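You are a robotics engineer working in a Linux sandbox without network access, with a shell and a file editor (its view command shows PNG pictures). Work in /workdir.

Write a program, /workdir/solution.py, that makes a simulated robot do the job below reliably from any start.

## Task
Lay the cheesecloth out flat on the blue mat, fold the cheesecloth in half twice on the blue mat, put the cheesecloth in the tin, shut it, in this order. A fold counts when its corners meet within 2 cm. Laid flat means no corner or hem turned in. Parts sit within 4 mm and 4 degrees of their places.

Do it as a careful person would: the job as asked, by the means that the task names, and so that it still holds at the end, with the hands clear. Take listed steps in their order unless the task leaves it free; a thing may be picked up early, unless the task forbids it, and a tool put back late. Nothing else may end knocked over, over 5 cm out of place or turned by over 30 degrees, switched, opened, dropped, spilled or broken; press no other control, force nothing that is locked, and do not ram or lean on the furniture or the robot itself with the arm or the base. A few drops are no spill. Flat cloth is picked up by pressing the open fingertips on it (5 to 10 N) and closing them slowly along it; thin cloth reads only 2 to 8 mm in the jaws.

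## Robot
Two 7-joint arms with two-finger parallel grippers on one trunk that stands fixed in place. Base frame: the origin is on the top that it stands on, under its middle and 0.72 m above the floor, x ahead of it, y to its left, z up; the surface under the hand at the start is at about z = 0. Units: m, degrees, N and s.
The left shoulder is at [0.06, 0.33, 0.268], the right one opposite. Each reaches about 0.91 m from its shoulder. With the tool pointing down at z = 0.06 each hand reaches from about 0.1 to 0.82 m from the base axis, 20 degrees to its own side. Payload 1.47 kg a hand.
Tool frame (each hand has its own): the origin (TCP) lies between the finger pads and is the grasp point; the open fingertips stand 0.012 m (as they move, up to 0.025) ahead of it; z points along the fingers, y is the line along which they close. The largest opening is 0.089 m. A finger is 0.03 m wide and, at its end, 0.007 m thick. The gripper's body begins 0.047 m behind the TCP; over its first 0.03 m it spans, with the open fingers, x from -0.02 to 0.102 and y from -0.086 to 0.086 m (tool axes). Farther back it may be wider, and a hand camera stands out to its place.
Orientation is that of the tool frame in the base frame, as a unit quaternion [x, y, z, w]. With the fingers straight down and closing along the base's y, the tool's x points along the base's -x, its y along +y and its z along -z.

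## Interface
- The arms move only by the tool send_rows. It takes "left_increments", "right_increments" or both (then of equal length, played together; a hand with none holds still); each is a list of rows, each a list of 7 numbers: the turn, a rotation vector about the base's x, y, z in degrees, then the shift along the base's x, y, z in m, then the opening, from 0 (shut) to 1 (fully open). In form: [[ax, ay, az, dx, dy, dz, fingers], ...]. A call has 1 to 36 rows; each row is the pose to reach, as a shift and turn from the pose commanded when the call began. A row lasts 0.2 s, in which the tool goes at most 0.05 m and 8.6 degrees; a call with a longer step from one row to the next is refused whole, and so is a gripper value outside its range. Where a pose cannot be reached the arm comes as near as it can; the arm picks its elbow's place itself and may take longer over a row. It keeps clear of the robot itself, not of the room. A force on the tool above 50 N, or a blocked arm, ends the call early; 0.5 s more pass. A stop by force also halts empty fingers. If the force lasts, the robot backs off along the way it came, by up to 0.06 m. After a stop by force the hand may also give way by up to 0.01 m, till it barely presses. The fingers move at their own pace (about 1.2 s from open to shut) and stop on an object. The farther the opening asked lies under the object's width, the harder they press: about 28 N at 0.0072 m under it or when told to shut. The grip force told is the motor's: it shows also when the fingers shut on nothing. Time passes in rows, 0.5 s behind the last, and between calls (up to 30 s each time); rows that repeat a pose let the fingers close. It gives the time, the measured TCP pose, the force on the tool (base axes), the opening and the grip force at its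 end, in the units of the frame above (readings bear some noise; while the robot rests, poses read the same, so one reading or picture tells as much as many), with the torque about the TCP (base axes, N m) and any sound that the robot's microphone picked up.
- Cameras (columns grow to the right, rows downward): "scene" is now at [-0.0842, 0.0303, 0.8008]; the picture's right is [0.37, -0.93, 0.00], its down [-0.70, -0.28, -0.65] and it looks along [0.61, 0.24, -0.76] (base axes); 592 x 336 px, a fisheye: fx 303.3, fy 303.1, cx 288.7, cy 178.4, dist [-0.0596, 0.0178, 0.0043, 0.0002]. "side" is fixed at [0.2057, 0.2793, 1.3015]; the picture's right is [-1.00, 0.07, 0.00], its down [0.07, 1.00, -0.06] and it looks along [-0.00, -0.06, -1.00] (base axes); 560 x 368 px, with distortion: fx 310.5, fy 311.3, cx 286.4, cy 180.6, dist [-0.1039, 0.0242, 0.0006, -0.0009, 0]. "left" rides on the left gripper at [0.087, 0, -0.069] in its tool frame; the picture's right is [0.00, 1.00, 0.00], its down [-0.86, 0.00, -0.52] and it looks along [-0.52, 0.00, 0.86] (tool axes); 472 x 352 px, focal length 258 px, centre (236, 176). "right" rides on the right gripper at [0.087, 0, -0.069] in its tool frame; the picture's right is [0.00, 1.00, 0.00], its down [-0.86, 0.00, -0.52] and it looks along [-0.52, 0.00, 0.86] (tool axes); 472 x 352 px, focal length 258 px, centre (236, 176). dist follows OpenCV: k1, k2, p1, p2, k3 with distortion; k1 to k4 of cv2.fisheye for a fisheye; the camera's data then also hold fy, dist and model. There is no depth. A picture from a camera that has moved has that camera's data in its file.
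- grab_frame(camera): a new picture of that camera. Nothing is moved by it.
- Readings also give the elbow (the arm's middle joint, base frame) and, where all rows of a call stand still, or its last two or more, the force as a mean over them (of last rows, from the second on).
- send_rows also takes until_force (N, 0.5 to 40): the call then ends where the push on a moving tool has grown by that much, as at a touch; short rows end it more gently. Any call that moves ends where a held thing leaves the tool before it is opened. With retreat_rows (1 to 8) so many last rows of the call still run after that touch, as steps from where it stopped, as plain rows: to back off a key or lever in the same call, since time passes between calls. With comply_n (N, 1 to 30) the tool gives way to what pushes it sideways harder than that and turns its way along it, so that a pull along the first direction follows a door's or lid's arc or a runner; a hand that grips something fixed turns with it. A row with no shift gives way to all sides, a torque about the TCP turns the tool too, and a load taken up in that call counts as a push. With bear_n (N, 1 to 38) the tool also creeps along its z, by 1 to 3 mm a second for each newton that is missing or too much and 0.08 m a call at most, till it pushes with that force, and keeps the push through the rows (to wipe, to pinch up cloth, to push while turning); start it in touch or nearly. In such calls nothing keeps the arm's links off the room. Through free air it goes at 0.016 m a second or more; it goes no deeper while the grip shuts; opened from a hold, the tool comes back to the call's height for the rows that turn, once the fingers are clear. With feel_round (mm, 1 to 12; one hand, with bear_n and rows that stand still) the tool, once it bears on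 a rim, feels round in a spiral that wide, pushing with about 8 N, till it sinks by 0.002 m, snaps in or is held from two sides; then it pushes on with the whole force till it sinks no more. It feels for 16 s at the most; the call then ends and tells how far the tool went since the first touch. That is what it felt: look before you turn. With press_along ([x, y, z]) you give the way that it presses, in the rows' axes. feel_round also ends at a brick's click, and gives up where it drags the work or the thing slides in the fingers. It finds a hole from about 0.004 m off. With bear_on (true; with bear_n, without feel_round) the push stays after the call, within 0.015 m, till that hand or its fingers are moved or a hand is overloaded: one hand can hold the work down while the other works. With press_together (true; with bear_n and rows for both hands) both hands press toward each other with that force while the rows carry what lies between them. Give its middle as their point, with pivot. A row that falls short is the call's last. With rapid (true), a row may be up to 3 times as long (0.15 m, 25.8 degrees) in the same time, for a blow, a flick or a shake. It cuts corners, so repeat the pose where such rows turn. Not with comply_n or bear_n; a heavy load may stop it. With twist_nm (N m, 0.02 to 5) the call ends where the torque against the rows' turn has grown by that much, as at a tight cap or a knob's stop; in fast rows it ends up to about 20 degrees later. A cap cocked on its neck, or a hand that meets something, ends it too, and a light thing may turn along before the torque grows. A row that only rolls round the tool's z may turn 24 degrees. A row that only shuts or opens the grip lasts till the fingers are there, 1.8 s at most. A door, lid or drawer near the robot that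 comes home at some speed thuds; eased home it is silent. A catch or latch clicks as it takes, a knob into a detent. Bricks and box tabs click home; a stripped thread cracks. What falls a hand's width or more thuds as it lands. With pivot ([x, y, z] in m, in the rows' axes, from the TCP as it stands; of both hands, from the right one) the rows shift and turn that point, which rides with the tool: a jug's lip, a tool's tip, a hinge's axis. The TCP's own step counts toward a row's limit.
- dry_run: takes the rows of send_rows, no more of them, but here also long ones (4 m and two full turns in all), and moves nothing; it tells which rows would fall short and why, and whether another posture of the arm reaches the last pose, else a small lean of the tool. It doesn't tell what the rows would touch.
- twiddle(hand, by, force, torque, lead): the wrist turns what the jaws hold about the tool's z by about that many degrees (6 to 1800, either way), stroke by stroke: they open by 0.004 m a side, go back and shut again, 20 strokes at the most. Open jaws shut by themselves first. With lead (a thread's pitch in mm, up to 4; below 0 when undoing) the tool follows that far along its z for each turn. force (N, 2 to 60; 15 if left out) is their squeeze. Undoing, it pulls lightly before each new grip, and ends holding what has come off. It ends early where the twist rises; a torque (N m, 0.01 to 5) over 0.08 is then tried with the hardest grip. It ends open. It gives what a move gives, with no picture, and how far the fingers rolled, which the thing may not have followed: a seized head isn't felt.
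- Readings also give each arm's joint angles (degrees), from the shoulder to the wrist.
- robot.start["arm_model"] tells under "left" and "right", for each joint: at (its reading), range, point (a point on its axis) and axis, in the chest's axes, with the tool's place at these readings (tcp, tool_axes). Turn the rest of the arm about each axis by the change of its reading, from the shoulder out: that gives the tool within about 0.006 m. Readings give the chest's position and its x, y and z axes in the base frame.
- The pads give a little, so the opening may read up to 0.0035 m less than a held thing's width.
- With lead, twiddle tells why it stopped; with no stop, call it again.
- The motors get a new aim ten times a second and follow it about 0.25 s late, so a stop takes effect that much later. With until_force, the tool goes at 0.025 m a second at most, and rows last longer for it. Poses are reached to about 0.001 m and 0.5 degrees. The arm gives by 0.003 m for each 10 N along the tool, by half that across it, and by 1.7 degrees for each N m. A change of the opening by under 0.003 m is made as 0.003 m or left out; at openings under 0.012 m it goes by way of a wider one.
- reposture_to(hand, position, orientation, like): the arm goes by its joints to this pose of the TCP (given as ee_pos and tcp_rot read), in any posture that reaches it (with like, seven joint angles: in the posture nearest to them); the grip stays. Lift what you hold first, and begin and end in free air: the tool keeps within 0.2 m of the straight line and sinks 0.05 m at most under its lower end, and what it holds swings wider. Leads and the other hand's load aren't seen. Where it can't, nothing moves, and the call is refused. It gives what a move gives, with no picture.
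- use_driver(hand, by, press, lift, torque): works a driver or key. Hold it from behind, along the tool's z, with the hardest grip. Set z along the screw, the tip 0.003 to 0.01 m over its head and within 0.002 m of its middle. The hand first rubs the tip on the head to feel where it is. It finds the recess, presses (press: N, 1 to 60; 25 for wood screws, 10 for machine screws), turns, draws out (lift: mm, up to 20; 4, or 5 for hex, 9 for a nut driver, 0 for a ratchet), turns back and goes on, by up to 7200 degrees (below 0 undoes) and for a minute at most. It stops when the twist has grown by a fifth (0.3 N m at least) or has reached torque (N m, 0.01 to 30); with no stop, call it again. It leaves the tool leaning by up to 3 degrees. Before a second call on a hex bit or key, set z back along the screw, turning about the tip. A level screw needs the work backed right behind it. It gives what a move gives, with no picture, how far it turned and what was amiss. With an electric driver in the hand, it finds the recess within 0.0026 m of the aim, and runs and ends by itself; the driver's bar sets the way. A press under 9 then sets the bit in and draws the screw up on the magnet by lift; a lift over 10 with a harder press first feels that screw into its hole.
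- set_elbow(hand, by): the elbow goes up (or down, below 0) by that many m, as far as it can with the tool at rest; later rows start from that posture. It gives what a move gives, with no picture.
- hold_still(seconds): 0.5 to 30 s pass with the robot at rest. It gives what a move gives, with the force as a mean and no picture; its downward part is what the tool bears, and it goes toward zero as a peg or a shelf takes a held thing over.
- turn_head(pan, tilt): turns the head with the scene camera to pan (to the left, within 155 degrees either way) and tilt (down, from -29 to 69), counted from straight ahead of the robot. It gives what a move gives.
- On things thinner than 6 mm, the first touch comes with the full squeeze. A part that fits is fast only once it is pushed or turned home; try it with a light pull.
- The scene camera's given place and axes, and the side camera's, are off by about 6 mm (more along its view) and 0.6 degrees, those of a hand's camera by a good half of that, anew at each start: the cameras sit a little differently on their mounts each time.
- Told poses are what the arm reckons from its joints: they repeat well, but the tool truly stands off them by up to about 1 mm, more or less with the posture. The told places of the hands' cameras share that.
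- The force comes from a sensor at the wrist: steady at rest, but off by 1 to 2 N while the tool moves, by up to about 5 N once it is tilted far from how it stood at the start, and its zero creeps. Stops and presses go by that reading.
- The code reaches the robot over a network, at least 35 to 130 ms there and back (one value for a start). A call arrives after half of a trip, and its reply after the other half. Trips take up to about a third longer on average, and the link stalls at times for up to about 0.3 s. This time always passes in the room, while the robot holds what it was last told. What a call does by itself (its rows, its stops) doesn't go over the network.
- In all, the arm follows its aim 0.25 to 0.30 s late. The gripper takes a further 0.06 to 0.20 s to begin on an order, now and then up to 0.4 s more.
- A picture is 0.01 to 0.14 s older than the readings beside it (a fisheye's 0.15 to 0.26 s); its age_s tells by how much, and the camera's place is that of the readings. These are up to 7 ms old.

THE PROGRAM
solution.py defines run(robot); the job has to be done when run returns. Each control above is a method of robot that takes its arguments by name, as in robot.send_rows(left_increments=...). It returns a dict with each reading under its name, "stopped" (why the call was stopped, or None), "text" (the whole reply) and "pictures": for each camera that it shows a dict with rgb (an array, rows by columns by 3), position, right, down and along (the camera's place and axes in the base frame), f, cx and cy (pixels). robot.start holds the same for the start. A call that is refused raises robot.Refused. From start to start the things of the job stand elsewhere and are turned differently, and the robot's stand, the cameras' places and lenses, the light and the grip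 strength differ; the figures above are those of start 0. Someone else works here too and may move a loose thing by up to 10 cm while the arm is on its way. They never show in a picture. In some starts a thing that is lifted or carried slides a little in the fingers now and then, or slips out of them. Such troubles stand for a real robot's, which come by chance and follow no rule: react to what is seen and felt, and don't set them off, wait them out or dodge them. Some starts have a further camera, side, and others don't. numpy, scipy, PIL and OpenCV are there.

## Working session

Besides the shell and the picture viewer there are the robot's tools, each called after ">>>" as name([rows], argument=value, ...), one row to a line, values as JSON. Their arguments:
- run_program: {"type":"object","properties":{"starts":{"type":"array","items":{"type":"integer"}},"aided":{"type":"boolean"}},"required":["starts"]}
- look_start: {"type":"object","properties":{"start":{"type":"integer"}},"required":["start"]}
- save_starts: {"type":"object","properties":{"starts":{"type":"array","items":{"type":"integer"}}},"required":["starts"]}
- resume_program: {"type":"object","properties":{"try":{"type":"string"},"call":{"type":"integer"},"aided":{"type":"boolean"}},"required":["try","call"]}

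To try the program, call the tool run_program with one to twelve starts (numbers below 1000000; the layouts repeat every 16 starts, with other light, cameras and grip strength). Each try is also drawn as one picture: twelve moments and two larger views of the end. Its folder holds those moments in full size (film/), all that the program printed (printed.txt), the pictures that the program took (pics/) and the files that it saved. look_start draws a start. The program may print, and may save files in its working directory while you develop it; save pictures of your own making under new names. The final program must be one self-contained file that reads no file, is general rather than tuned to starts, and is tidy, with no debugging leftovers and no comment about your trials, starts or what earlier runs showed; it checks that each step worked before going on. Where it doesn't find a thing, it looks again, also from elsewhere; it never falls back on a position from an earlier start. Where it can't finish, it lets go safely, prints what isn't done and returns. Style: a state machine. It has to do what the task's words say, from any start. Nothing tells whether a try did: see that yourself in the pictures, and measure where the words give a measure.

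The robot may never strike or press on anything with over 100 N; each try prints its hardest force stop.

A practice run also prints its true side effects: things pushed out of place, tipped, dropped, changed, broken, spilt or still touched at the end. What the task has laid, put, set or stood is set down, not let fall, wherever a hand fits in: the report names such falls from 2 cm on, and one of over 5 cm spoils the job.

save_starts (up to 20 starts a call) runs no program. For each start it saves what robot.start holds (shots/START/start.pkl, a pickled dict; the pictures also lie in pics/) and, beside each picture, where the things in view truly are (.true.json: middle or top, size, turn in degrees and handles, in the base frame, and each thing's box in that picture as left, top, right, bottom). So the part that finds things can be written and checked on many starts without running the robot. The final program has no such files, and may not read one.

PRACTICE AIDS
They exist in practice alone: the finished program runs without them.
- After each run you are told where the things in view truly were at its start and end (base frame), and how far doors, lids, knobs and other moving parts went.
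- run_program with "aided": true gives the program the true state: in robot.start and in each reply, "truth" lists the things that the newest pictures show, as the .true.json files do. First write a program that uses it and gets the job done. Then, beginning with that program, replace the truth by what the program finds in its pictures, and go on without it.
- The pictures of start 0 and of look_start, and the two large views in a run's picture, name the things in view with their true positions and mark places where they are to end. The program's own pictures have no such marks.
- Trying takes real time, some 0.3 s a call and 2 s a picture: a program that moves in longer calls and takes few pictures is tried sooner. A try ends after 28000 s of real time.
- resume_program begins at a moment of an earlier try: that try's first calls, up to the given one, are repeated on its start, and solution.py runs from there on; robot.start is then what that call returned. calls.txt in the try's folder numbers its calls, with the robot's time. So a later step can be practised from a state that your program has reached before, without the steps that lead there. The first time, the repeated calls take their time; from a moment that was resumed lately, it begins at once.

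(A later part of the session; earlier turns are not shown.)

>>> run_program(starts=[150,151,152,153,154,155,156,157,158,159,162,163], aided=true)

```text
start 150: the program ran to its end; ended at 323 s after 141 calls; force stops 0; side effects: none; picture: runs/034_start150/film.png
truly, at the start (base frame, m): cheesecloth middle [0.391, -0.155, 0.019], its own corners [[0.297, -0.158, 0.002], [0.332, -0.068, 0.001], [0.385, -0.034, 0.001], [0.516, -0.242, 0.001]], 36% lying open; blue mat top [0.325, 0.2, 0.003], turned 90.0 degrees; tin top [0.402, 0.54, 0.004], turned 90.0 degrees; tin lid middle [0.097, 0.535, 0.02], turned 104.0 degrees
truly, at the end (base frame, m): cheesecloth middle [0.403, 0.539, 0.008], its own corners [[0.46, 0.603, 0.005], [0.469, 0.605, 0.008], [0.476, 0.61, 0.014], [0.475, 0.599, 0.017]], 27% lying open; blue mat top [0.325, 0.2, 0.003], turned 90.0 degrees; tin top [0.402, 0.54, 0.004], turned 90.0 degrees; tin lid middle [0.097, 0.535, 0.02], turned 104.0 degrees; tin middle [0.402, 0.54, 0.025], turned 90.0 degrees
stow: a layer was missed
['check_stowed'] 931

start 151: the program ran to its end; ended at 303 s after 124 calls; force stops 0; side effects: none; picture: runs/034_start151/film.png
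truly, at the start (base frame, m): cheesecloth middle [0.321, -0.179, 0.015], its own corners [[0.231, -0.191, 0.003], [0.227, -0.106, 0.001], [0.303, -0.061, 0.001], [0.462, -0.234, 0.001]], 35% lying open; blue mat top [0.275, 0.25, 0.003], turned 90.0 degrees; tin top [0.352, 0.59, 0.004], turned 90.0 degrees; tin lid middle [0.025, 0.585, 0.02], turned 125.0 degrees; tin middle [0.352, 0.59, 0.025], turned 90.0 degrees
truly, at the end (base frame, m): cheesecloth middle [0.349, 0.583, 0.008], its own corners [[0.415, 0.646, 0.005], [0.418, 0.651, 0.005], [0.412, 0.654, 0.005], [0.416, 0.652, 0.02]], 27% lying open; blue mat top [0.275, 0.25, 0.003], turned 90.0 degrees; tin top [0.352, 0.59, 0.004], turned 90.0 degrees; tin lid middle [0.025, 0.585, 0.02], turned 125.0 degrees; tin middle [0.352, 0.59, 0.025], turned 90.0 degrees
['check_stowed'] 931

start 152: the program ran to its end; ended at 475 s after 198 calls; force stops 0; side effects: none; picture: runs/034_start152/film.png
truly, at the start (base frame, m): cheesecloth middle [0.25, -0.139, 0.018], its own corners [[0.164, -0.156, 0.007], [0.151, -0.079, 0.001], [0.219, -0.03, 0.001], [0.396, -0.193, 0.001]], 36% lying open; blue mat top [0.275, 0.25, 0.003], turned 90.0 degrees; tin top [0.352, 0.59, 0.004], turned 90.0 degrees; tin lid middle [0.004, 0.611, 0.02], turned -128.0 degrees; tin middle [0.352, 0.59, 0.025], turned 90.0 degrees
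truly, at the end (base frame, m): cheesecloth middle [0.347, 0.575, 0.009], its own corners [[0.426, 0.609, 0.005], [0.406, 0.636, 0.005], [0.415, 0.646, 0.015], [0.413, 0.64, 0.019]], 28% lying open; blue mat top [0.275, 0.25, 0.003], turned 90.0 degrees; tin top [0.352, 0.59, 0.004], turned 90.0 degrees; tin lid middle [0.004, 0.611, 0.02], turned -128.0 degrees; tin middle [0.352, 0.59, 0.025], turned 90.0 degrees
fold_once: the right hand holds no cloth
assess: the cloth does not lie as it should
check_stowed: the packet does not lie folded in the tin
Not done: lay the cloth out flat, fold it once, fold it again, put it in the tin, shut the tin
['give_up'] 1403

start 153: the program ran to its end; ended at 308 s after 134 calls; force stops 0; side effects: none; picture: runs/034_start153/film.png
truly, at the start (base frame, m): cheesecloth middle [0.343, -0.253, 0.016], its own corners [[0.255, -0.277, 0.005], [0.249, -0.187, 0.001], [0.302, -0.149, 0.001], [0.474, -0.271, 0.004]], 32% lying open; blue mat top [0.325, 0.2, 0.003], turned 90.0 degrees; tin top [0.402, 0.54, 0.004], turned 90.0 degrees; tin lid middle [0.083, 0.559, 0.02], turned -63.0 degrees
truly, at the end (base frame, m): cheesecloth middle [0.406, 0.54, 0.008], its own corners [[0.468, 0.599, 0.007], [0.452, 0.58, 0.007], [0.473, 0.609, 0.005], [0.477, 0.604, 0.022]], 27% lying open; blue mat top [0.325, 0.2, 0.003], turned 90.0 degrees; tin top [0.402, 0.54, 0.004], turned 90.0 degrees; tin lid middle [0.083, 0.559, 0.02], turned -63.0 degrees; tin middle [0.402, 0.54, 0.025], turned 90.0 degrees
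stow: a layer was missed
['check_stowed'] 870

start 154: the program ran to its end; ended at 296 s after 125 calls; force stops 0; side effects: none; picture: runs/034_start154/film.png
truly, at the start (base frame, m): cheesecloth middle [0.292, -0.133, 0.017], its own corners [[0.2, -0.157, 0.004], [0.229, -0.065, 0.001], [0.253, -0.032, 0.001], [0.439, -0.182, 0.002]], 38% lying open; blue mat top [0.325, 0.2, 0.003], turned 90.0 degrees; tin top [0.402, 0.54, 0.004], turned 90.0 degrees; tin lid middle [0.108, 0.567, 0.02], turned 120.0 degrees
truly, at the end (base frame, m): cheesecloth middle [0.397, 0.532, 0.008], its own corners [[0.443, 0.594, 0.005], [0.452, 0.589, 0.005], [0.465, 0.604, 0.005], [0.46, 0.602, 0.02]], 26% lying open; blue mat top [0.325, 0.2, 0.003], turned 90.0 degrees; tin top [0.402, 0.54, 0.004], turned 90.0 degrees; tin lid middle [0.108, 0.567, 0.02], turned 120.0 degrees; tin middle [0.402, 0.54, 0.025], turned 90.0 degrees
['check_stowed'] 864

start 155: the program ran to its end; ended at 382 s after 154 calls; force stops 0; side effects: none; picture: runs/034_start155/film.png
truly, at the start (base frame, m): cheesecloth middle [0.279, -0.228, 0.017], its own corners [[0.194, -0.245, 0.01], [0.187, -0.164, 0.001], [0.253, -0.112, 0.001], [0.379, -0.243, 0.001]], 28% lying open; blue mat top [0.325, 0.2, 0.003], turned 90.0 degrees; tin top [0.402, 0.54, 0.004], turned 90.0 degrees; tin lid middle [0.105, 0.593, 0.02], turned 138.0 degrees
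truly, at the end (base frame, m): cheesecloth middle [0.389, 0.542, 0.008], its own corners [[0.464, 0.601, 0.005], [0.468, 0.603, 0.005], [0.458, 0.598, 0.016], [0.457, 0.598, 0.019]], 27% lying open; blue mat top [0.325, 0.2, 0.003], turned 90.0 degrees; tin top [0.402, 0.54, 0.004], turned 90.0 degrees; tin lid middle [0.105, 0.593, 0.02], turned 138.0 degrees; tin middle [0.402, 0.54, 0.025], turned 90.0 degrees
take_heap: the heap was missed
check_stowed: the packet does not lie folded in the tin
['check_stowed'] 1184

start 156: the program ran to its end; ended at 393 s after 171 calls; force stops 0; side effects: none; picture: runs/034_start156/film.png
truly, at the start (base frame, m): cheesecloth middle [0.169, -0.117, 0.016], its own corners [[0.076, -0.124, 0.002], [0.077, -0.037, 0.001], [0.181, 0.001, 0.001], [0.295, -0.201, 0.002]], 35% lying open; blue mat top [0.225, 0.25, 0.003], turned 90.0 degrees; tin top [0.302, 0.59, 0.004], turned 90.0 degrees; tin lid middle [0.034, 0.649, 0.02], turned 82.0 degrees; tin middle [0.302, 0.59, 0.025], turned 90.0 degrees
truly, at the end (base frame, m): cheesecloth middle [0.316, 0.168, 0.013], its own corners [[0.299, 0.047, 0.026], [0.264, 0.265, 0.008], [0.252, 0.284, 0.016], [0.286, 0.05, 0.019]], 30% lying open; blue mat top [0.225, 0.25, 0.003], turned 90.0 degrees; tin top [0.302, 0.59, 0.004], turned 90.0 degrees; tin lid middle [0.034, 0.649, 0.02], turned 82.0 degrees; tin middle [0.302, 0.59, 0.025], turned 90.0 degrees
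lay: the hands would come too near each other
assess: the cloth does not lie as it should
lay: the hands do not hold the ends of one hem
Not done: lay the cloth out flat, fold it once, fold it again, put it in the tin, shut the tin
['give_up'] 1230

start 157: the program ran to its end; ended at 313 s after 135 calls; force stops 0; side effects: none; picture: runs/034_start157/film.png
truly, at the start (base frame, m): cheesecloth middle [0.237, -0.185, 0.018], its own corners [[0.155, -0.244, 0.003], [0.156, -0.139, 0.001], [0.166, -0.095, 0.001], [0.389, -0.193, 0.002]], 36% lying open; blue mat top [0.275, 0.15, 0.003], turned 90.0 degrees; tin top [0.352, 0.49, 0.004], turned 90.0 degrees; tin lid middle [0.044, 0.563, 0.02], turned 48.0 degrees
truly, at the end (base frame, m): cheesecloth middle [0.351, 0.495, 0.007], its own corners [[0.42, 0.556, 0.005], [0.424, 0.56, 0.005], [0.422, 0.563, 0.016], [0.421, 0.557, 0.019]], 27% lying open; blue mat top [0.275, 0.15, 0.003], turned 90.0 degrees; tin top [0.352, 0.49, 0.004], turned 90.0 degrees; tin lid middle [0.044, 0.563, 0.02], turned 48.0 degrees; tin middle [0.352, 0.49, 0.025], turned 90.0 degrees
stow: a layer was missed
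['check_stowed'] 930

start 158: the program ran to its end; ended at 321 s after 140 calls; force stops 0; side effects: none; picture: runs/034_start158/film.png
truly, at the start (base frame, m): cheesecloth middle [0.354, -0.195, 0.018], its own corners [[0.251, -0.19, 0.001], [0.313, -0.118, 0.001], [0.398, -0.07, 0.008], [0.459, -0.304, 0.002]], 37% lying open; blue mat top [0.325, 0.15, 0.003], turned 90.0 degrees; tin top [0.402, 0.49, 0.004], turned 90.0 degrees; tin lid middle [0.092, 0.561, 0.02], turned -90.0 degrees
truly, at the end (base frame, m): cheesecloth middle [0.397, 0.483, 0.011], its own corners [[0.474, 0.554, 0.005], [0.47, 0.541, 0.006], [0.471, 0.56, 0.014], [0.399, 0.448, 0.015]], 28% lying open; blue mat top [0.325, 0.15, 0.003], turned 90.0 degrees; tin top [0.402, 0.49, 0.004], turned 90.0 degrees; tin lid middle [0.092, 0.561, 0.02], turned -90.0 degrees; tin middle [0.402, 0.49, 0.025], turned 90.0 degrees
stow: a layer was missed
check_stowed: the packet does not lie folded in the tin
['check_stowed'] 972

start 159: the program ran to its end; ended at 388 s after 163 calls; force stops 0; side effects: none; picture: runs/034_start159/film.png
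truly, at the start (base frame, m): cheesecloth middle [0.226, -0.141, 0.019], its own corners [[0.14, -0.136, 0.003], [0.178, -0.038, 0.001], [0.241, -0.032, 0.001], [0.311, -0.211, 0.001]], 27% lying open; blue mat top [0.275, 0.25, 0.003], turned 90.0 degrees; tin top [0.352, 0.59, 0.004], turned 90.0 degrees; tin lid middle [0.039, 0.626, 0.02], turned -162.0 degrees; tin middle [0.352, 0.59, 0.025], turned 90.0 degrees
truly, at the end (base frame, m): cheesecloth middle [0.345, 0.582, 0.011], its own corners [[0.437, 0.586, 0.005], [0.414, 0.649, 0.005], [0.423, 0.66, 0.019], [0.289, 0.541, 0.021]], 27% lying open; blue mat top [0.275, 0.25, 0.003], turned 90.0 degrees; tin top [0.352, 0.59, 0.004], turned 90.0 degrees; tin lid middle [0.039, 0.626, 0.02], turned -162.0 degrees; tin middle [0.352, 0.59, 0.025], turned 90.0 degrees
stow: a layer was missed
check_stowed: the packet does not lie folded in the tin
['check_stowed'] 1212

start 162: the program ran to its end; ended at 385 s after 167 calls; force stops 0; side effects: none; picture: runs/034_start162/film.png
truly, at the start (base frame, m): cheesecloth middle [0.231, -0.187, 0.016], its own corners [[0.134, -0.193, 0.004], [0.153, -0.105, 0.001], [0.207, -0.071, 0.001], [0.358, -0.258, 0.002]], 36% lying open; blue mat top [0.275, 0.25, 0.003], turned 90.0 degrees; tin top [0.352, 0.59, 0.004], turned 90.0 degrees; tin lid middle [0.025, 0.634, 0.02], turned 78.0 degrees; tin middle [0.352, 0.59, 0.025], turned 90.0 degrees
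truly, at the end (base frame, m): cheesecloth middle [0.352, 0.589, 0.008], its own corners [[0.413, 0.657, 0.005], [0.417, 0.655, 0.005], [0.421, 0.661, 0.018], [0.422, 0.649, 0.021]], 27% lying open; blue mat top [0.275, 0.25, 0.003], turned 90.0 degrees; tin top [0.352, 0.59, 0.004], turned 90.0 degrees; tin lid middle [0.025, 0.634, 0.02], turned 78.0 degrees; tin middle [0.352, 0.59, 0.025], turned 90.0 degrees
stow: a layer was missed
['check_stowed'] 1125

start 163: the program ran to its end; ended at 309 s after 136 calls; force stops 0; side effects: none; picture: runs/034_start163/film.png
truly, at the start (base frame, m): cheesecloth middle [0.307, -0.122, 0.019], its own corners [[0.234, -0.184, 0.001], [0.236, -0.085, 0.001], [0.239, -0.028, 0.008], [0.46, -0.141, 0.002]], 37% lying open; blue mat top [0.275, 0.25, 0.003], turned 90.0 degrees; tin top [0.352, 0.59, 0.004], turned 90.0 degrees; tin lid middle [0.002, 0.628, 0.02], turned 73.0 degrees; tin middle [0.352, 0.59, 0.025], turned 90.0 degrees
truly, at the end (base frame, m): cheesecloth middle [0.345, 0.594, 0.008], its own corners [[0.409, 0.653, 0.005], [0.406, 0.641, 0.006], [0.419, 0.66, 0.02], [0.418, 0.653, 0.021]], 27% lying open; blue mat top [0.275, 0.25, 0.003], turned 90.0 degrees; tin top [0.352, 0.59, 0.004], turned 90.0 degrees; tin lid middle [0.002, 0.628, 0.02], turned 73.0 degrees; tin middle [0.352, 0.59, 0.025], turned 90.0 degrees
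stow: a layer was missed
['check_stowed'] 895
```

```bash
cd /workdir; python3 dev/seq.py runs/034_*; for d in runs/034_*; do echo == $d; grep "RES\|Error\|Setback" $d/log.txt | sed 's/hand \[[^]]*\] //; s/RES //' | cut -c1-125; done
```

```text
034_start150 
   H@23 p29 d T p31 s350 hv S p29 L@48 s213 [13:open 1.0] F1@59 p24/29 s278 [14:6,8] F2@77 sc65 sc43 [20:8] ST@104 sc41 !a layer was missed! [24:11] ST@117 sc41 cs [30:17]
034_start151 
   H@23 p29 d T p29 s361 hv S p32 L@48 s212 [13:open 1.0] F1@60 p29/29 s280 [14:1,2] F2@77 sc108 sc59 [18:16] ST@99 sc52 cs [24:9]
034_start152 
   H@21 p27 d T p27 s367 hv S p27 L@46 s213 [12:open 0.99] F1@58 p27/27 !the right hand holds no clot! [13:12,50] !the cloth does not lie as it! 
   H@77 p40 d T p32 s218 d T p27 s378 hv S p27 L@118 s214 [18:open 0.98] F1@129 p27/27 s270 [19:7,8] F2@146 sc64 sc44 [25:8] ST@173 sc44 cs [31:39] !the packet does not lie fold! !lay the cloth out flat, fold!
034_start153 
   H@21 p30 d T p70 s371 hv S p30 L@46 s212 [12:open 1.0] F1@57 p30/30 s278 [13:5,8] F2@75 sc104 sc111 [17:21] ST@97 sc48 !a layer was missed! [21:30] ST@110 sc41 cs [27:36]
034_start154 
   H@21 p28 d T p35 s346 hv S p28 L@46 s212 [12:open 0.98] F1@56 p28/28 s281 [13:8,8] F2@74 sc38 sc35 [19:12] ST@101 sc53 cs [25:24]
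034_start155 
   H@21 p0 !the heap was missed! 
   H@28 p24 d T p44 s331 d T p27 s334 d T p41 s359 hv S p31 L@80 s213 [15:open 0.99] F1@90 p27/27 s282 [16:4,5] F2@108 sc68 sc119 [20:19] ST@130 sc51 cs [26:12] !the packet does not lie fold!
034_start156 
   H@21 p29 d T p29 s324 d T p24 s310 d T p24 s350 hv S p29 L@74 !the hands would come too nea! 
   H@83 p29 d T p24 s320 d T p33 s353 hv S p33 L@120 s199 [19:open 0.98] !the cloth does not lie as it! 
   H@137 p29 d T p35 s373 hv S p68 L@166 s171 !the hands do not hold the en! !lay the cloth out flat, fold!
034_start157 
   H@21 p28 d T p28 s362 hv S p28 L@46 s213 [12:open 1.0] F1@58 p28/28 s280 [13:4,7] F2@75 sc105 sc112 [17:15] ST@97 sc53 !a layer was missed! [21:13] ST@111 sc47 cs [27:7]
034_start158 
   H@21 p24 d T p29 s363 hv S p29 L@46 s213 [12:open 1.0] F1@58 p29/29 s281 [13:4,5] F2@75 sc109 sc61 [19:127] ST@102 sc35 !a layer was missed! [23:118] ST@116 sc48 cs [29:133] !the packet does not lie fold!
034_start159 
   H@21 p33 d T p33 s305 d T p33 s323 d T p29 s340 hv S p29 L@74 s200 [14:open 0.96] F1@85 p29/29 s271 [15:2,9] F2@102 sc92 sc29 [19:178] ST@124 sc40 !a layer was missed! [23:169] ST@138 sc40 cs [29:179] !the packet does not lie fold!
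034_start162 
   H@21 p31 d T p31 s315 d T p28 s316 d T p28 s361 hv S p31 L@73 s213 [14:open 1.0] F1@84 p25/25 s266 [15:1,6] F2@101 sc64 sc64 [21:10] ST@128 sc39 !a layer was missed! [25:9] ST@142 sc48 cs [31:12]
034_start163 
   H@21 p28 d T p28 s366 hv S p32 L@46 s213 [12:open 0.99] F1@58 p28/28 s269 [13:9,9] F2@75 sc52 sc44 [17:10] ST@97 sc64 !a layer was missed! [21:20] ST@111 sc44 cs [27:23]
== runs/034_start150
fold2 fast 0
strip [0.455 0.326 0.004] [[8, -1, 1], [8, -298, 1], [2, -298, 0]] 2D 298 3D 298 g 0.0883 0.0888 0.5 [0.02, -0.03, 0.0]
scooped [0.461 0.32  0.004] [[8, -1, 1], [5, -261, 6], [0, -260, 0]] 2D 261 3D 261 g 0.0065 0.0043 10.4 [0.01, 0.09, 0.04]
peek [0.461 0.32  0.004] [[8, -1, 1], [2, -214, 53], [-3, -213, 46]] 2D 214 3D 220 g 0.0055 0.0041 -0.3 [0.0, 0.02, 0.0]
land [0.463 0.316 0.004] [[8, -2, 6], [4, -37, 14], [-1, -38, 8]] 2D 38 3D 40 g 0.0055 0.0041 2.1 [-0.02, 0.0, 0.01]
open [0.463 0.316 0.004] [[8, -1, 1], [5, -2, 14], [1, -14, 19]] 2D 15 3D 24 g 0.0396 0.0403 0.1 [-0.01, 0.0, 0.0]
pin [0.3353 0.3014 0.0158]
swept [0.46  0.325 0.004] [[8, -2, 1], [5, 2, 2], [1, -1, 4]] 2D 8 3D 8 g 0.0396 0.0401 0.0 [-0.02, 0.02, 0.0]
lifted [0.46  0.325 0.004] [[8, -2, 1], [5, 1, 10], [2, -5, 14]] 2D 8 3D 15 g 0.0396 0.0401 0.0 [-0.04, 0.0, 0.0]
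pressed [0.46  0.325 0.004] [[8, -1, 0], [5, 2, 8], [2, -4, 13]] 2D 8 3D 15 g 0.0396 0.0403 0.0 [0.01, 0.04, 0.0]
stow 0.03
scooped [0.447 0.311 0.004] [[4, -7, 5], [2, -3, 9], [5, -4, 19]] 2D 8 3D 20 g 0.0041 0.0888 12.0 [0.04, -0.01, 0.0]
stow 0.03
scooped [0.442 0.303 0.007] [[8, -1, 13], [6, 3, 20], [10, -2, 25]] 2D 10 3D 27 g 0.0041 0.0888 10.4 [0.03, 0.01, 0.0]
peek [0.41  0.273 0.056] [[7, -1, 13], [6, 3, 21], [10, -1, 25]] 2D 10 3D 27 g 0.0036 0.0888 0.2 [0.08, 0.0, -0.03]
hang [0.334 0.476 0.266] [[9, 0, 13], [8, 4, 20], [13, 1, 24]] 2D 13 3D 27 g 0.0036 0.0888 0.6 [0.13, -0.14, 0.01]
land [0.447 0.589 0.017] [[9, 0, 13], [8, 4, 20], [13, 1, 25]] 2D 13 3D 28 g 0.0036 0.0888 1.3 [0.05, -0.14, 0.02]
freed [0.46  0.603 0.005] [[8, 1, 3], [15, 6, 12], [14, -5, 14]] 2D 16 3D 20 g 0.0235 0.0888 0.6 [0.05, -0.1, 0.03]
pressed [0.46  0.603 0.005] [[9, 2, 3], [16, 7, 9], [15, -4, 12]] 2D 17 3D 20 g 0.0 0.0888 0.4 [0.02, -0.04, -0.01]
== runs/034_start151
fold2 fast 1
strip [0.451 0.374 0.004] [[1, -1, 3], [4, -296, 3], [4, -298, 0]] 2D 298 3D 298 g 0.0887 0.0887 -0.2 [-0.03, -0.03, 0.02]
scooped [0.456 0.367 0.004] [[0, 0, 3], [1, -265, 13], [-1, -263, 0]] 2D 265 3D 265 g 0.0108 0.0059 12.6 [-0.22, 0.17, 0.11]
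open [0.458 0.377 0.004] [[0, -1, 2], [-7, 0, 12], [-7, -35, 3]] 2D 36 3D 36 g 0.04 0.0403 3.7 [-0.07, -0.09, 0.01]
pin [0.327  0.3514 0.0166]
swept [0.447 0.406 0.004] [[1, 0, 2], [-8, 4, 4], [2, -23, 6]] 2D 29 3D 29 g 0.04 0.0403 0.3 [-0.04, -0.01, 0.01]
lifted [0.447 0.406 0.004] [[1, -1, 2], [-8, 3, 7], [-2, -15, 19]] 2D 19 3D 24 g 0.04 0.0403 -0.4 [-0.03, -0.02, 0.01]
pressed [0.449 0.407 0.004] [[1, -1, 2], [-7, 3, 5], [-2, -12, 20]] 2D 16 3D 23 g 0.04 0.0403 0.2 [-0.05, 0.01, 0.01]
stow 0.04
scooped [0.432 0.376 0.005] [[2, -1, 2], [-6, 6, 5], [2, 7, 31]] 2D 11 3D 32 g 0.0052 0.0887 12.6 [-0.12, -0.06, 0.05]
peek [0.405 0.339 0.053] [[2, 0, 3], [-6, 6, 5], [2, 9, 32]] 2D 10 3D 33 g 0.0043 0.0887 -0.9 [-0.13, -0.16, 0.08]
hang [0.289 0.52  0.255] [[3, -1, 3], [-4, 7, 5], [7, 10, 31]] 2D 12 3D 33 g 0.004 0.0887 -1.1 [-0.17, -0.21, 0.18]
land [0.395 0.627 0.015] [[3, -1, 3], [-4, 7, 5], [6, 10, 31]] 2D 12 3D 33 g 0.0043 0.0887 -0.3 [-0.13, -0.18, 0.16]
freed [0.415 0.646 0.005] [[3, 4, 0], [-3, 7, 0], [1, 5, 19]] 2D 8 3D 20 g 0.0236 0.0887 -1.0 [-0.19, -0.2, 0.13]
pressed [0.415 0.646 0.005] [[3, 5, 0], [-3, 8, 0], [1, 6, 15]] 2D 9 3D 16 g 0.0 0.0887 0.0 [-0.06, 0.03, -0.01]
== runs/034_start152
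fold2 fast 0
strip [0.448 0.387 0.004] [[7, -4, 0], [9, -297, 4], [2, -298, 0]] 2D 298 3D 298 g 0.0888 0.0888 -0.4 [0.05, 0.08, -0.01]
scooped [0.452 0.382 0.004] [[7, -3, 0], [8, -258, 5], [2, -258, 0]] 2D 258 3D 258 g 0.0064 0.0044 11.1 [0.02, 0.13, 0.05]
peek [0.453 0.385 0.004] [[7, -3, 0], [4, -218, 52], [-2, -218, 45]] 2D 218 3D 224 g 0.006 0.0044 -0.3 [0.03, 0.03, 0.0]
land [0.454 0.384 0.004] [[7, -4, 0], [5, -39, 13], [-2, -40, 8]] 2D 40 3D 41 g 0.0052 0.0044 3.2 [0.02, -0.01, -0.01]
open [0.455 0.385 0.004] [[7, -4, 0], [5, -10, 20], [-1, -21, 21]] 2D 21 3D 30 g 0.0396 0.0396 0.1 [0.02, -0.03, -0.01]
pin [0.3294 0.3662 0.0168]
swept [0.453 0.389 0.004] [[8, -3, 0], [6, 2, 2], [1, -5, 12]] 2D 9 3D 14 g 0.0396 0.0396 -0.3 [0.0, 0.03, 0.01]
lifted [0.454 0.389 0.004] [[7, -3, 0], [6, -2, 13], [0, -7, 15]] 2D 8 3D 17 g 0.0396 0.0396 -0.4 [0.05, 0.02, -0.01]
pressed [0.453 0.389 0.004] [[7, -3, 0], [7, 0, 10], [1, -6, 13]] 2D 8 3D 15 g 0.0396 0.0396 -0.3 [0.06, 0.04, -0.01]
stow 0.035
scooped [0.436 0.372 0.004] [[4, -7, 0], [4, -2, 16], [5, -2, 22]] 2D 8 3D 23 g 0.0044 0.0888 11.9 [-0.1, 0.08, -0.02]
peek [0.447 0.385 0.004] [[-39, -48, 50], [-39, -43, 65], [-38, -43, 72]] 2D 62 3D 92 g 0.0036 0.0888 -0.5 [-0.11, 0.09, -0.0
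hang [0.384 0.551 0.033] [[-94, -33, 227], [-92, -26, 241], [-91, -25, 248]] 2D 100 3D 265 g 0.0036 0.0888 -0.7 [-0.04, 0.08,
land [0.426 0.609 0.005] [[-26, 20, 10], [-25, 27, 25], [-23, 27, 31]] 2D 37 3D 47 g 0.0036 0.0888 -0.1 [0.0, 0.13, -0.08]
freed [0.426 0.609 0.005] [[-16, 29, 0], [-13, 36, 15], [-15, 31, 20]] 2D 38 3D 41 g 0.0244 0.0888 -0.9 [-0.07, 0.17, -0.06]
pressed [0.426 0.609 0.005] [[-20, 27, 0], [-11, 37, 10], [-13, 31, 14]] 2D 39 3D 40 g 0.0 0.0888 -0.5 [0.06, 0.1, -0.02]
== runs/034_start153
fold2 fast 1
strip [0.453 0.325 0.004] [[7, -3, 1], [10, -298, 4], [5, -298, 0]] 2D 298 3D 298 g 0.0888 0.0888 0.6 [-0.05, 0.02, 0.0]
scooped [0.456 0.319 0.004] [[8, -3, 1], [9, -264, 12], [4, -263, 0]] 2D 264 3D 264 g 0.0104 0.0111 11.8 [-0.24, 0.11, 0.06]
open [0.457 0.331 0.004] [[8, -2, 7], [4, -4, 12], [0, -38, 3]] 2D 38 3D 38 g 0.0396 0.04 3.9 [-0.11, -0.05, 0.0]
pin [0.3329 0.3049 0.0158]
swept [0.448 0.367 0.004] [[8, 0, 1], [5, -3, 12], [7, -32, 7]] 2D 33 3D 33 g 0.04 0.04 1.8 [-0.1, 0.02, 0.02]
lifted [0.447 0.368 0.004] [[8, 0, 2], [3, -1, 9], [6, -22, 22]] 2D 23 3D 32 g 0.0396 0.04 0.5 [-0.07, -0.02, 0.0]
pressed [0.448 0.368 0.004] [[8, 0, 2], [3, 0, 4], [6, -20, 23]] 2D 21 3D 31 g 0.0396 0.04 0.9 [-0.03, 0.01, 0.0]
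stow 0.03
scooped [0.437 0.353 0.003] [[8, -2, 0], [2, -4, 6], [11, -2, 32]] 2D 11 3D 34 g 0.0048 0.0888 12.8 [-0.02, -0.04, 0.0]
stow 0.03
scooped [0.44  0.352 0.006] [[6, -4, -2], [2, -1, 2], [10, 3, 29]] 2D 10 3D 32 g 0.0041 0.0888 12.2 [-0.09, 0.11, 0.01]
peek [0.418 0.316 0.055] [[5, -5, -8], [2, -1, 3], [10, 3, 30]] 2D 10 3D 39 g 0.0037 0.0888 0.5 [-0.06, 0.02, 0.0]
hang [0.335 0.475 0.265] [[3, -7, -8], [2, -1, 3], [12, 3, 29]] 2D 13 3D 39 g 0.0037 0.0888 1.0 [0.02, -0.05, 0.05]
land [0.449 0.589 0.015] [[2, -8, -8], [2, -2, 3], [11, 3, 30]] 2D 14 3D 41 g 0.0037 0.0888 1.6 [-0.03, -0.06, 0.06]
freed [0.467 0.598 0.008] [[-15, -18, -1], [6, 11, 7], [9, 5, 17]] 2D 36 3D 38 g 0.0241 0.0888 1.2 [-0.02, -0.05, 0.02]
pressed [0.468 0.599 0.007] [[-16, -19, 0], [5, 10, -2], [9, 5, 15]] 2D 36 3D 38 g 0.0 0.0888 0.5 [-0.05, 0.05, 0.0]
== runs/034_start154
fold2 fast 0
strip [0.454 0.322 0.004] [[8, 1, 0], [7, -293, 9], [0, -297, 0]] 2D 298 3D 298 g 0.0886 0.0889 0.1 [-0.02, -0.09, 0.0]
scooped [0.459 0.317 0.004] [[8, 1, 0], [3, -260, 25], [-4, -258, 0]] 2D 261 3D 262 g 0.0038 0.0035 11.9 [0.04, -0.01, 0.01]
peek [0.46  0.318 0.004] [[7, 1, 0], [0, -216, 73], [-7, -213, 48]] 2D 217 3D 229 g 0.0032 0.0032 0.5 [0.04, 0.0, 0.0]
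land [0.46  0.315 0.004] [[8, -1, 0], [4, -34, 34], [-4, -35, 11]] 2D 36 3D 48 g 0.0032 0.0032 1.9 [0.04, -0.09, -0.01]
open [0.461 0.316 0.004] [[8, -1, 0], [5, 0, 2], [-5, -20, 21]] 2D 23 3D 31 g 0.0399 0.0395 0.5 [0.08, -0.04, -0.02]
pin [0.3362 0.3002 0.0169]
swept [0.459 0.322 0.004] [[9, 0, 2], [6, 1, 3], [-5, 4, 4]] 2D 15 3D 15 g 0.0399 0.0395 0.4 [0.02, -0.04, 0.0]
lifted [0.459 0.322 0.004] [[8, 0, 0], [6, 1, 2], [-4, -4, 19]] 2D 13 3D 23 g 0.0399 0.0395 0.1 [-0.02, -0.05, -0.01]
pressed [0.459 0.323 0.004] [[8, 0, 0], [6, 0, 2], [-4, -2, 17]] 2D 12 3D 21 g 0.0399 0.0395 0.1 [0.03, -0.09, -0.02]
stow 0.04
scooped [0.438 0.301 0.005] [[4, -4, -1], [4, -2, 5], [4, 5, 29]] 2D 9 3D 31 g 0.0053 0.0886 10.9 [0.12, -0.08, -0.02]
peek [0.404 0.272 0.054] [[4, -4, -1], [4, -2, 5], [5, 5, 29]] 2D 9 3D 31 g 0.0049 0.0886 -0.2 [0.13, -0.13, -0.01]
hang [0.334 0.476 0.255] [[4, -5, -2], [5, -2, 5], [7, 7, 28]] 2D 12 3D 32 g 0.0049 0.0886 -0.3 [0.13, -0.09, -0.03]
land [0.44  0.583 0.017] [[4, -5, -2], [4, -2, 4], [7, 7, 28]] 2D 12 3D 32 g 0.0049 0.0886 0.2 [0.14, -0.15, -0.01]
freed [0.443 0.592 0.01 ] [[7, 2, -5], [20, 11, 4], [17, 8, 18]] 2D 23 3D 26 g 0.0245 0.0886 -0.6 [0.13, -0.05, -0.06]
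pressed [0.443 0.594 0.005] [[9, -5, 0], [22, 10, 0], [17, 8, 15]] 2D 24 3D 24 g 0.0 0.0886 0.4 [0.08, -0.01, -0.02]
== runs/034_start155
fold2 fast 1
strip [0.457 0.328 0.004] [[2, -4, 1], [5, -297, 4], [0, -298, 0]] 2D 298 3D 298 g 0.0887 0.0887 -0.2 [0.01, -0.01, 0.0]
scooped [0.463 0.325 0.004] [[1, -4, 1], [-1, -263, 6], [-4, -263, 0]] 2D 263 3D 263 g 0.0068 0.0119 12.6 [-0.02, 0.09, 0.0]
open [0.466 0.336 0.004] [[1, -2, 1], [-9, -12, 14], [-16, -28, 23]] 2D 32 3D 40 g 0.0401 0.0394 3.5 [-0.09, -0.06, -0.01]
pin [0.3297 0.3079 0.0153]
swept [0.461 0.352 0.004] [[2, -1, 1], [-9, -7, 3], [-16, -5, 6]] 2D 18 3D 19 g 0.0394 0.0394 0.2 [0.0, 0.02, 0.0]
lifted [0.461 0.351 0.004] [[1, -1, 1], [-9, -7, 8], [-15, -11, 20]] 2D 19 3D 27 g 0.0394 0.0394 0.0 [-0.02, -0.02, 0.0]
pressed [0.46  0.352 0.004] [[2, -1, 1], [-9, -7, 8], [-14, -12, 20]] 2D 19 3D 27 g 0.0394 0.0394 0.0 [-0.01, 0.01, 0.0]
stow 0.035
scooped [0.442 0.327 0.005] [[2, -2, 1], [2, 1, 11], [0, 4, 20]] 2D 6 3D 20 g 0.0051 0.0887 9.7 [-0.24, 0.16, 0.02]
peek [0.409 0.294 0.053] [[2, -1, 1], [2, 2, 12], [1, 5, 20]] 2D 6 3D 21 g 0.0041 0.0887 -1.0 [-0.05, 0.01, 0.0]
hang [0.332 0.475 0.26 ] [[2, -2, 1], [4, 2, 11], [3, 6, 19]] 2D 8 3D 20 g 0.0041 0.0887 -0.7 [-0.03, -0.02, 0.03]
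land [0.443 0.585 0.016] [[3, -2, 1], [4, 2, 11], [3, 6, 19]] 2D 8 3D 20 g 0.0041 0.0887 -0.2 [-0.03, 0.02, 0.02]
freed [0.463 0.6   0.005] [[1, 2, 0], [-7, -4, 15], [-8, -5, 19]] 2D 11 3D 22 g 0.0235 0.0887 -0.8 [-0.05, 0.04, 0.0]
pressed [0.464 0.601 0.005] [[4, 2, 0], [-6, -3, 11], [-7, -3, 14]] 2D 12 3D 18 g 0.0 0.0887 -0.3 [-0.03, 0.01, -0.01]
== runs/034_start156
== runs/034_start157
fold2 fast 1
strip [0.452 0.274 0.004] [[3, -2, 1], [6, -296, 2], [-1, -298, 0]] 2D 298 3D 298 g 0.0887 0.0887 -0.2 [0.02, -0.03, -0.01]
scooped [0.457 0.268 0.004] [[3, -2, 1], [3, -266, 7], [-6, -265, 0]] 2D 266 3D 266 g 0.0105 0.0112 12.4 [-0.12, 0.11, 0.08]
open [0.459 0.275 0.004] [[3, -1, 1], [-2, 0, 14], [-13, -14, 23]] 2D 21 3D 30 g 0.0409 0.04 4.6 [-0.07, -0.11, -0.03]
pin [0.3327 0.2533 0.0169]
swept [0.448 0.301 0.004] [[3, 0, 1], [-4, 4, 6], [-11, -6, 18]] 2D 15 3D 23 g 0.0403 0.04 0.3 [0.04, -0.03, -0.01]
lifted [0.448 0.301 0.004] [[3, -1, 1], [-4, 2, 12], [-10, -10, 20]] 2D 16 3D 25 g 0.0403 0.04 0.0 [0.06, -0.06, -0.02]
pressed [0.447 0.302 0.004] [[3, -1, 1], [-4, 1, 13], [-9, -10, 20]] 2D 15 3D 24 g 0.0403 0.04 0.2 [0.05, -0.01, -0.02]
stow 0.04
scooped [0.432 0.271 0.004] [[3, -3, 1], [-1, 8, 25], [-1, 6, 28]] 2D 12 3D 29 g 0.0053 0.0887 11.5 [0.11, 0.03, -0.05]
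stow 0.04
scooped [0.43  0.268 0.007] [[6, -1, 7], [6, 8, 32], [8, 5, 37]] 2D 10 3D 38 g 0.0047 0.0887 11.2 [0.2, 0.13, -0.09]
peek [0.403 0.23  0.056] [[6, -1, 6], [7, 9, 31], [9, 6, 37]] 2D 11 3D 39 g 0.0043 0.0887 0.2 [0.12, -0.06, -0.02]
hang [0.285 0.427 0.257] [[6, -2, 6], [11, 9, 30], [13, 7, 36]] 2D 15 3D 39 g 0.0043 0.0887 0.0 [0.12, -0.03, 0.02]
land [0.39  0.533 0.018] [[6, -2, 6], [11, 9, 30], [13, 7, 36]] 2D 15 3D 39 g 0.0043 0.0887 0.7 [0.08, -0.01, 0.01]
freed [0.419 0.556 0.005] [[4, 3, 0], [2, 6, 13], [2, 1, 15]] 2D 6 3D 15 g 0.0239 0.0887 0.1 [0.12, -0.01, -0.03]
pressed [0.42  0.556 0.005] [[4, 4, 0], [2, 7, 11], [1, 1, 14]] 2D 7 3D 15 g 0.0 0.0887 0.0 [0.04, -0.04, -0.01]
== runs/034_start158
fold2 fast 0
strip [0.459 0.276 0.004] [[3, -3, 1], [5, -297, 4], [0, -298, 0]] 2D 298 3D 298 g 0.0888 0.0888 0.3 [-0.09, 0.06, -0.04]
scooped [0.464 0.271 0.004] [[2, -3, 1], [1, -267, 19], [-3, -264, 0]] 2D 267 3D 268 g 0.0109 0.0061 12.2 [-0.24, 0.24, 0.09]
peek [0.464 0.271 0.004] [[2, -3, 1], [-1, -219, 65], [-5, -217, 44]] 2D 219 3D 228 g 0.0109 0.0045 -0.2 [-0.03, 0.09, 0.0]
land [0.465 0.27  0.004] [[3, -4, 1], [1, -45, 31], [-55, -113, 6]] 2D 126 3D 126 g 0.0109 0.0045 0.2 [-0.05, 0.11, 0.0]
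open [0.465 0.27  0.004] [[3, -3, 1], [-1, 1, 6], [-56, -112, 6]] 2D 126 3D 126 g 0.04 0.0397 0.0 [-0.05, 0.08, -0.01]
pin [0.3392 0.2507 0.0169]
swept [0.466 0.271 0.004] [[2, -3, 1], [-2, 1, 3], [-58, -112, 6]] 2D 126 3D 126 g 0.04 0.0397 0.0 [-0.01, 0.1, 0.0]
lifted [0.466 0.271 0.004] [[2, -3, 1], [-2, 1, 5], [-58, -112, 6]] 2D 126 3D 126 g 0.04 0.0397 0.1 [-0.12, 0.08, 0.0]
pressed [0.466 0.271 0.004] [[2, -3, 1], [-1, 1, 3], [-71, -105, 5]] 2D 127 3D 127 g 0.04 0.0397 0.1 [-0.04, 0.08, -0.01]
stow 0.035
scooped [0.445 0.249 0.004] [[3, -4, 2], [-3, 9, 15], [-40, -78, 5]] 2D 95 3D 95 g 0.0035 0.0888 11.0 [0.06, 0.15, -0.07]
stow 0.035
scooped [0.448 0.247 0.005] [[5, -5, 4], [-1, 3, 9], [-36, -75, 4]] 2D 85 3D 86 g 0.0048 0.0888 11.4 [0.17, 0.13, -0.13]
peek [0.413 0.215 0.053] [[5, -5, 4], [0, 3, 9], [-10, -51, -45]] 2D 55 3D 77 g 0.0048 0.0888 -0.1 [-0.05, 0.07, -0.02]
hang [0.338 0.423 0.26 ] [[5, -4, 4], [0, 4, 9], [12, -44, -106]] 2D 49 3D 125 g 0.0048 0.0888 -0.2 [0.02, 0.07, -0.03]
land [0.447 0.533 0.016] [[6, -4, 3], [1, 4, 9], [-49, -86, -1]] 2D 103 3D 103 g 0.0048 0.0888 0.1 [-0.03, 0.11, -0.04]
freed [0.473 0.554 0.005] [[-4, -14, 1], [-2, 5, 8], [-75, -107, 10]] 2D 134 3D 134 g 0.0243 0.0888 -0.2 [-0.01, 0.08, -0.04]
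pressed [0.474 0.554 0.005] [[-4, -13, 1], [-3, 6, 9], [-75, -106, 10]] 2D 133 3D 133 g 0.0 0.0888 0.0 [-0.04, 0.08, -0.02]
== runs/034_start159
fold2 fast 1
strip [0.454 0.382 0.004] [[2, -1, 5], [3, -296, 7], [-5, -293, 0]] 2D 296 3D 296 g 0.0889 0.0889 -0.3 [0.08, 0.0, -0.02]
scooped [0.456 0.378 0.004] [[3, -1, 5], [1, -261, 26], [-8, -263, 0]] 2D 263 3D 263 g 0.0092 0.0029 12.2 [-0.11, 0.09, 0.05]
open [0.457 0.385 0.004] [[2, -3, 11], [-5, -4, 11], [-99, -148, 9]] 2D 178 3D 178 g 0.0405 0.0396 1.8 [-0.01, 0.01, 0.0]
pin [0.327  0.3619 0.0159]
swept [0.458 0.384 0.004] [[3, -1, 3], [-2, -1, 4], [-103, -146, 9]] 2D 180 3D 180 g 0.0405 0.0396 -0.3 [0.02, 0.0, -0.01]
lifted [0.458 0.384 0.004] [[3, -1, 3], [-2, -1, 4], [-103, -146, 9]] 2D 180 3D 180 g 0.0405 0.0396 0.0 [-0.05, 0.03, -0.01]
pressed [0.459 0.385 0.004] [[3, -2, 3], [-3, -2, 4], [-116, -135, 12]] 2D 178 3D 179 g 0.0405 0.0396 -0.6 [0.0, -0.03, -0.02
stow 0.03
scooped [0.445 0.367 0.004] [[1, -2, 1], [0, 1, 9], [-97, -110, 12]] 2D 147 3D 147 g 0.004 0.0889 13.1 [0.03, 0.01, -0.05]
stow 0.03
scooped [0.446 0.362 0.004] [[1, -1, 2], [5, 4, 24], [-92, -99, 12]] 2D 141 3D 142 g 0.004 0.0889 11.8 [0.09, 0.03, -0.07]
peek [0.426 0.329 0.045] [[-15, 0, 9], [-10, 6, 33], [-79, -72, -29]] 2D 107 3D 121 g 0.0035 0.0889 -0.5 [-0.09, 0.06, -0.01]
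hang [0.354 0.6   0.034] [[-67, -77, 232], [-60, -69, 256], [-99, -117, 93]] 2D 153 3D 272 g 0.0035 0.0889 -0.4 [-0.05, 0.06,
land [0.436 0.586 0.005] [[-35, 49, 12], [-28, 57, 35], [-148, -45, 16]] 2D 157 3D 159 g 0.0035 0.0889 -0.2 [-0.09, 0.02, 0.0
freed [0.436 0.586 0.005] [[-23, 63, 0], [-16, 73, 14], [-149, -46, 16]] 2D 178 3D 178 g 0.024 0.0889 0.0 [-0.07, -0.02, 0.01
pressed [0.437 0.586 0.005] [[-23, 63, 0], [-14, 74, 14], [-148, -45, 16]] 2D 179 3D 179 g 0.0 0.0889 0.4 [0.02, 0.04, -0.04]
== runs/034_start162
fold2 fast 0
strip [0.448 0.386 0.004] [[5, -4, 3], [4, -297, 4], [4, -298, 0]] 2D 298 3D 298 g 0.0888 0.0885 0.0 [-0.01, 0.04, 0.02]
scooped [0.453 0.381 0.004] [[5, -4, 3], [0, -261, 4], [-4, -260, 4]] 2D 261 3D 261 g 0.0064 0.0064 12.0 [0.05, 0.11, 0.04]
peek [0.453 0.381 0.004] [[5, -4, 3], [-3, -217, 52], [-7, -216, 52]] 2D 217 3D 223 g 0.0039 0.0045 -0.1 [-0.02, -0.01, 0.02]
land [0.453 0.381 0.004] [[3, -3, 8], [1, -43, 14], [-3, -42, 13]] 2D 43 3D 45 g 0.0039 0.0045 3.2 [-0.02, 0.06, 0.02]
open [0.452 0.382 0.004] [[4, -3, 3], [4, -5, 17], [0, -30, 19]] 2D 30 3D 36 g 0.0403 0.0395 -0.2 [0.03, 0.07, 0.02]
pin [0.3321 0.3569 0.017 ]
swept [0.452 0.382 0.004] [[4, -2, 1], [5, 3, 4], [2, -6, 14]] 2D 9 3D 15 g 0.0403 0.0395 -0.2 [0.0, 0.06, 0.03]
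lifted [0.452 0.382 0.004] [[4, -2, 1], [5, 1, 11], [2, -8, 16]] 2D 9 3D 18 g 0.0403 0.0395 -0.4 [-0.01, 0.06, 0.03]
pressed [0.453 0.383 0.004] [[4, -2, 1], [5, 2, 8], [2, -8, 15]] 2D 10 3D 17 g 0.0403 0.0395 -0.3 [0.0, 0.07, 0.02]
stow 0.03
scooped [0.44  0.368 0.004] [[3, -3, 7], [0, 0, 11], [5, -1, 22]] 2D 5 3D 23 g 0.0039 0.0888 11.7 [-0.02, 0.09, 0.02]
stow 0.03
scooped [0.437 0.364 0.008] [[5, -4, -1], [5, 5, 20], [8, 0, 23]] 2D 9 3D 25 g 0.0048 0.0888 12.9 [-0.03, 0.1, -0.01]
peek [0.405 0.333 0.057] [[5, -4, -1], [5, 5, 19], [9, 0, 23]] 2D 9 3D 25 g 0.0039 0.0888 -0.5 [-0.02, 0.05, 0.02]
hang [0.286 0.527 0.268] [[4, -5, -1], [5, 6, 18], [10, 1, 22]] 2D 11 3D 25 g 0.0039 0.0888 -0.6 [0.08, 0.03, 0.0]
land [0.398 0.64  0.02 ] [[5, -5, -2], [6, 6, 18], [10, 1, 22]] 2D 11 3D 25 g 0.0039 0.0888 0.0 [-0.01, 0.02, 0.03]
freed [0.412 0.656 0.005] [[5, -2, 0], [9, 4, 14], [9, -9, 20]] 2D 13 3D 24 g 0.0235 0.0888 -0.7 [0.02, 0.05, 0.02]
pressed [0.413 0.657 0.005] [[4, -2, 0], [8, 4, 13], [9, -8, 16]] 2D 12 3D 20 g 0.0 0.0888 -0.4 [0.05, 0.07, 0.01]
== runs/034_start163
fold2 fast 1
strip [0.449 0.381 0.004] [[8, -3, 1], [11, -299, 2], [2, -297, 0]] 2D 299 3D 299 g 0.0888 0.0888 0.2 [-0.07, -0.02, -0.01]
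scooped [0.454 0.376 0.004] [[8, -4, 0], [8, -258, 3], [-2, -257, 0]] 2D 258 3D 258 g 0.0052 0.0044 12.5 [0.03, -0.06, -0.03]
open [0.449 0.382 0.004] [[6, -4, 4], [6, -17, 22], [-4, -25, 21]] 2D 25 3D 33 g 0.0396 0.04 2.4 [-0.07, -0.06, -0.01]
pin [0.3281 0.3606 0.0165]
swept [0.447 0.392 0.004] [[5, -2, 1], [3, 3, 2], [-6, 2, 4]] 2D 12 3D 12 g 0.0396 0.04 -0.2 [-0.01, -0.04, 0.0]
lifted [0.447 0.392 0.004] [[6, -2, 0], [4, 0, 12], [-4, -3, 15]] 2D 10 3D 18 g 0.0396 0.04 -0.3 [-0.02, -0.14, -0.02]
pressed [0.448 0.392 0.004] [[5, -2, 0], [3, 1, 10], [-5, -3, 15]] 2D 10 3D 18 g 0.0396 0.04 -0.4 [-0.02, -0.05, -0.02]
stow 0.04
scooped [0.43  0.369 0.004] [[5, -5, 0], [6, -1, 23], [1, 4, 31]] 2D 10 3D 33 g 0.0064 0.0884 10.6 [-0.02, 0.08, -0.06]
stow 0.04
scooped [0.429 0.366 0.004] [[6, -5, 2], [10, 4, 31], [9, 5, 38]] 2D 11 3D 39 g 0.0044 0.0884 13.1 [0.06, 0.13, -0.07]
peek [0.398 0.332 0.052] [[6, -5, 2], [10, 4, 31], [9, 5, 38]] 2D 11 3D 39 g 0.004 0.0884 -0.3 [0.0, 0.09, -0.04]
hang [0.283 0.527 0.253] [[6, -6, 2], [13, 6, 30], [12, 7, 37]] 2D 14 3D 40 g 0.004 0.0884 -0.8 [0.06, 0.07, -0.03]
land [0.389 0.633 0.015] [[6, -5, 2], [13, 6, 30], [12, 7, 36]] 2D 14 3D 39 g 0.004 0.0884 -0.2 [0.01, 0.06, -0.01]
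freed [0.409 0.653 0.005] [[1, -11, 1], [7, 4, 26], [7, -2, 26]] 2D 16 3D 30 g 0.024 0.0884 -0.5 [-0.02, 0.13, -0.06]
pressed [0.409 0.653 0.005] [[-3, -12, 1], [10, 7, 15], [9, 0, 16]] 2D 23 3D 27 g 0.0 0.0884 -0.1 [-0.09, 0.06, -0.01]
```

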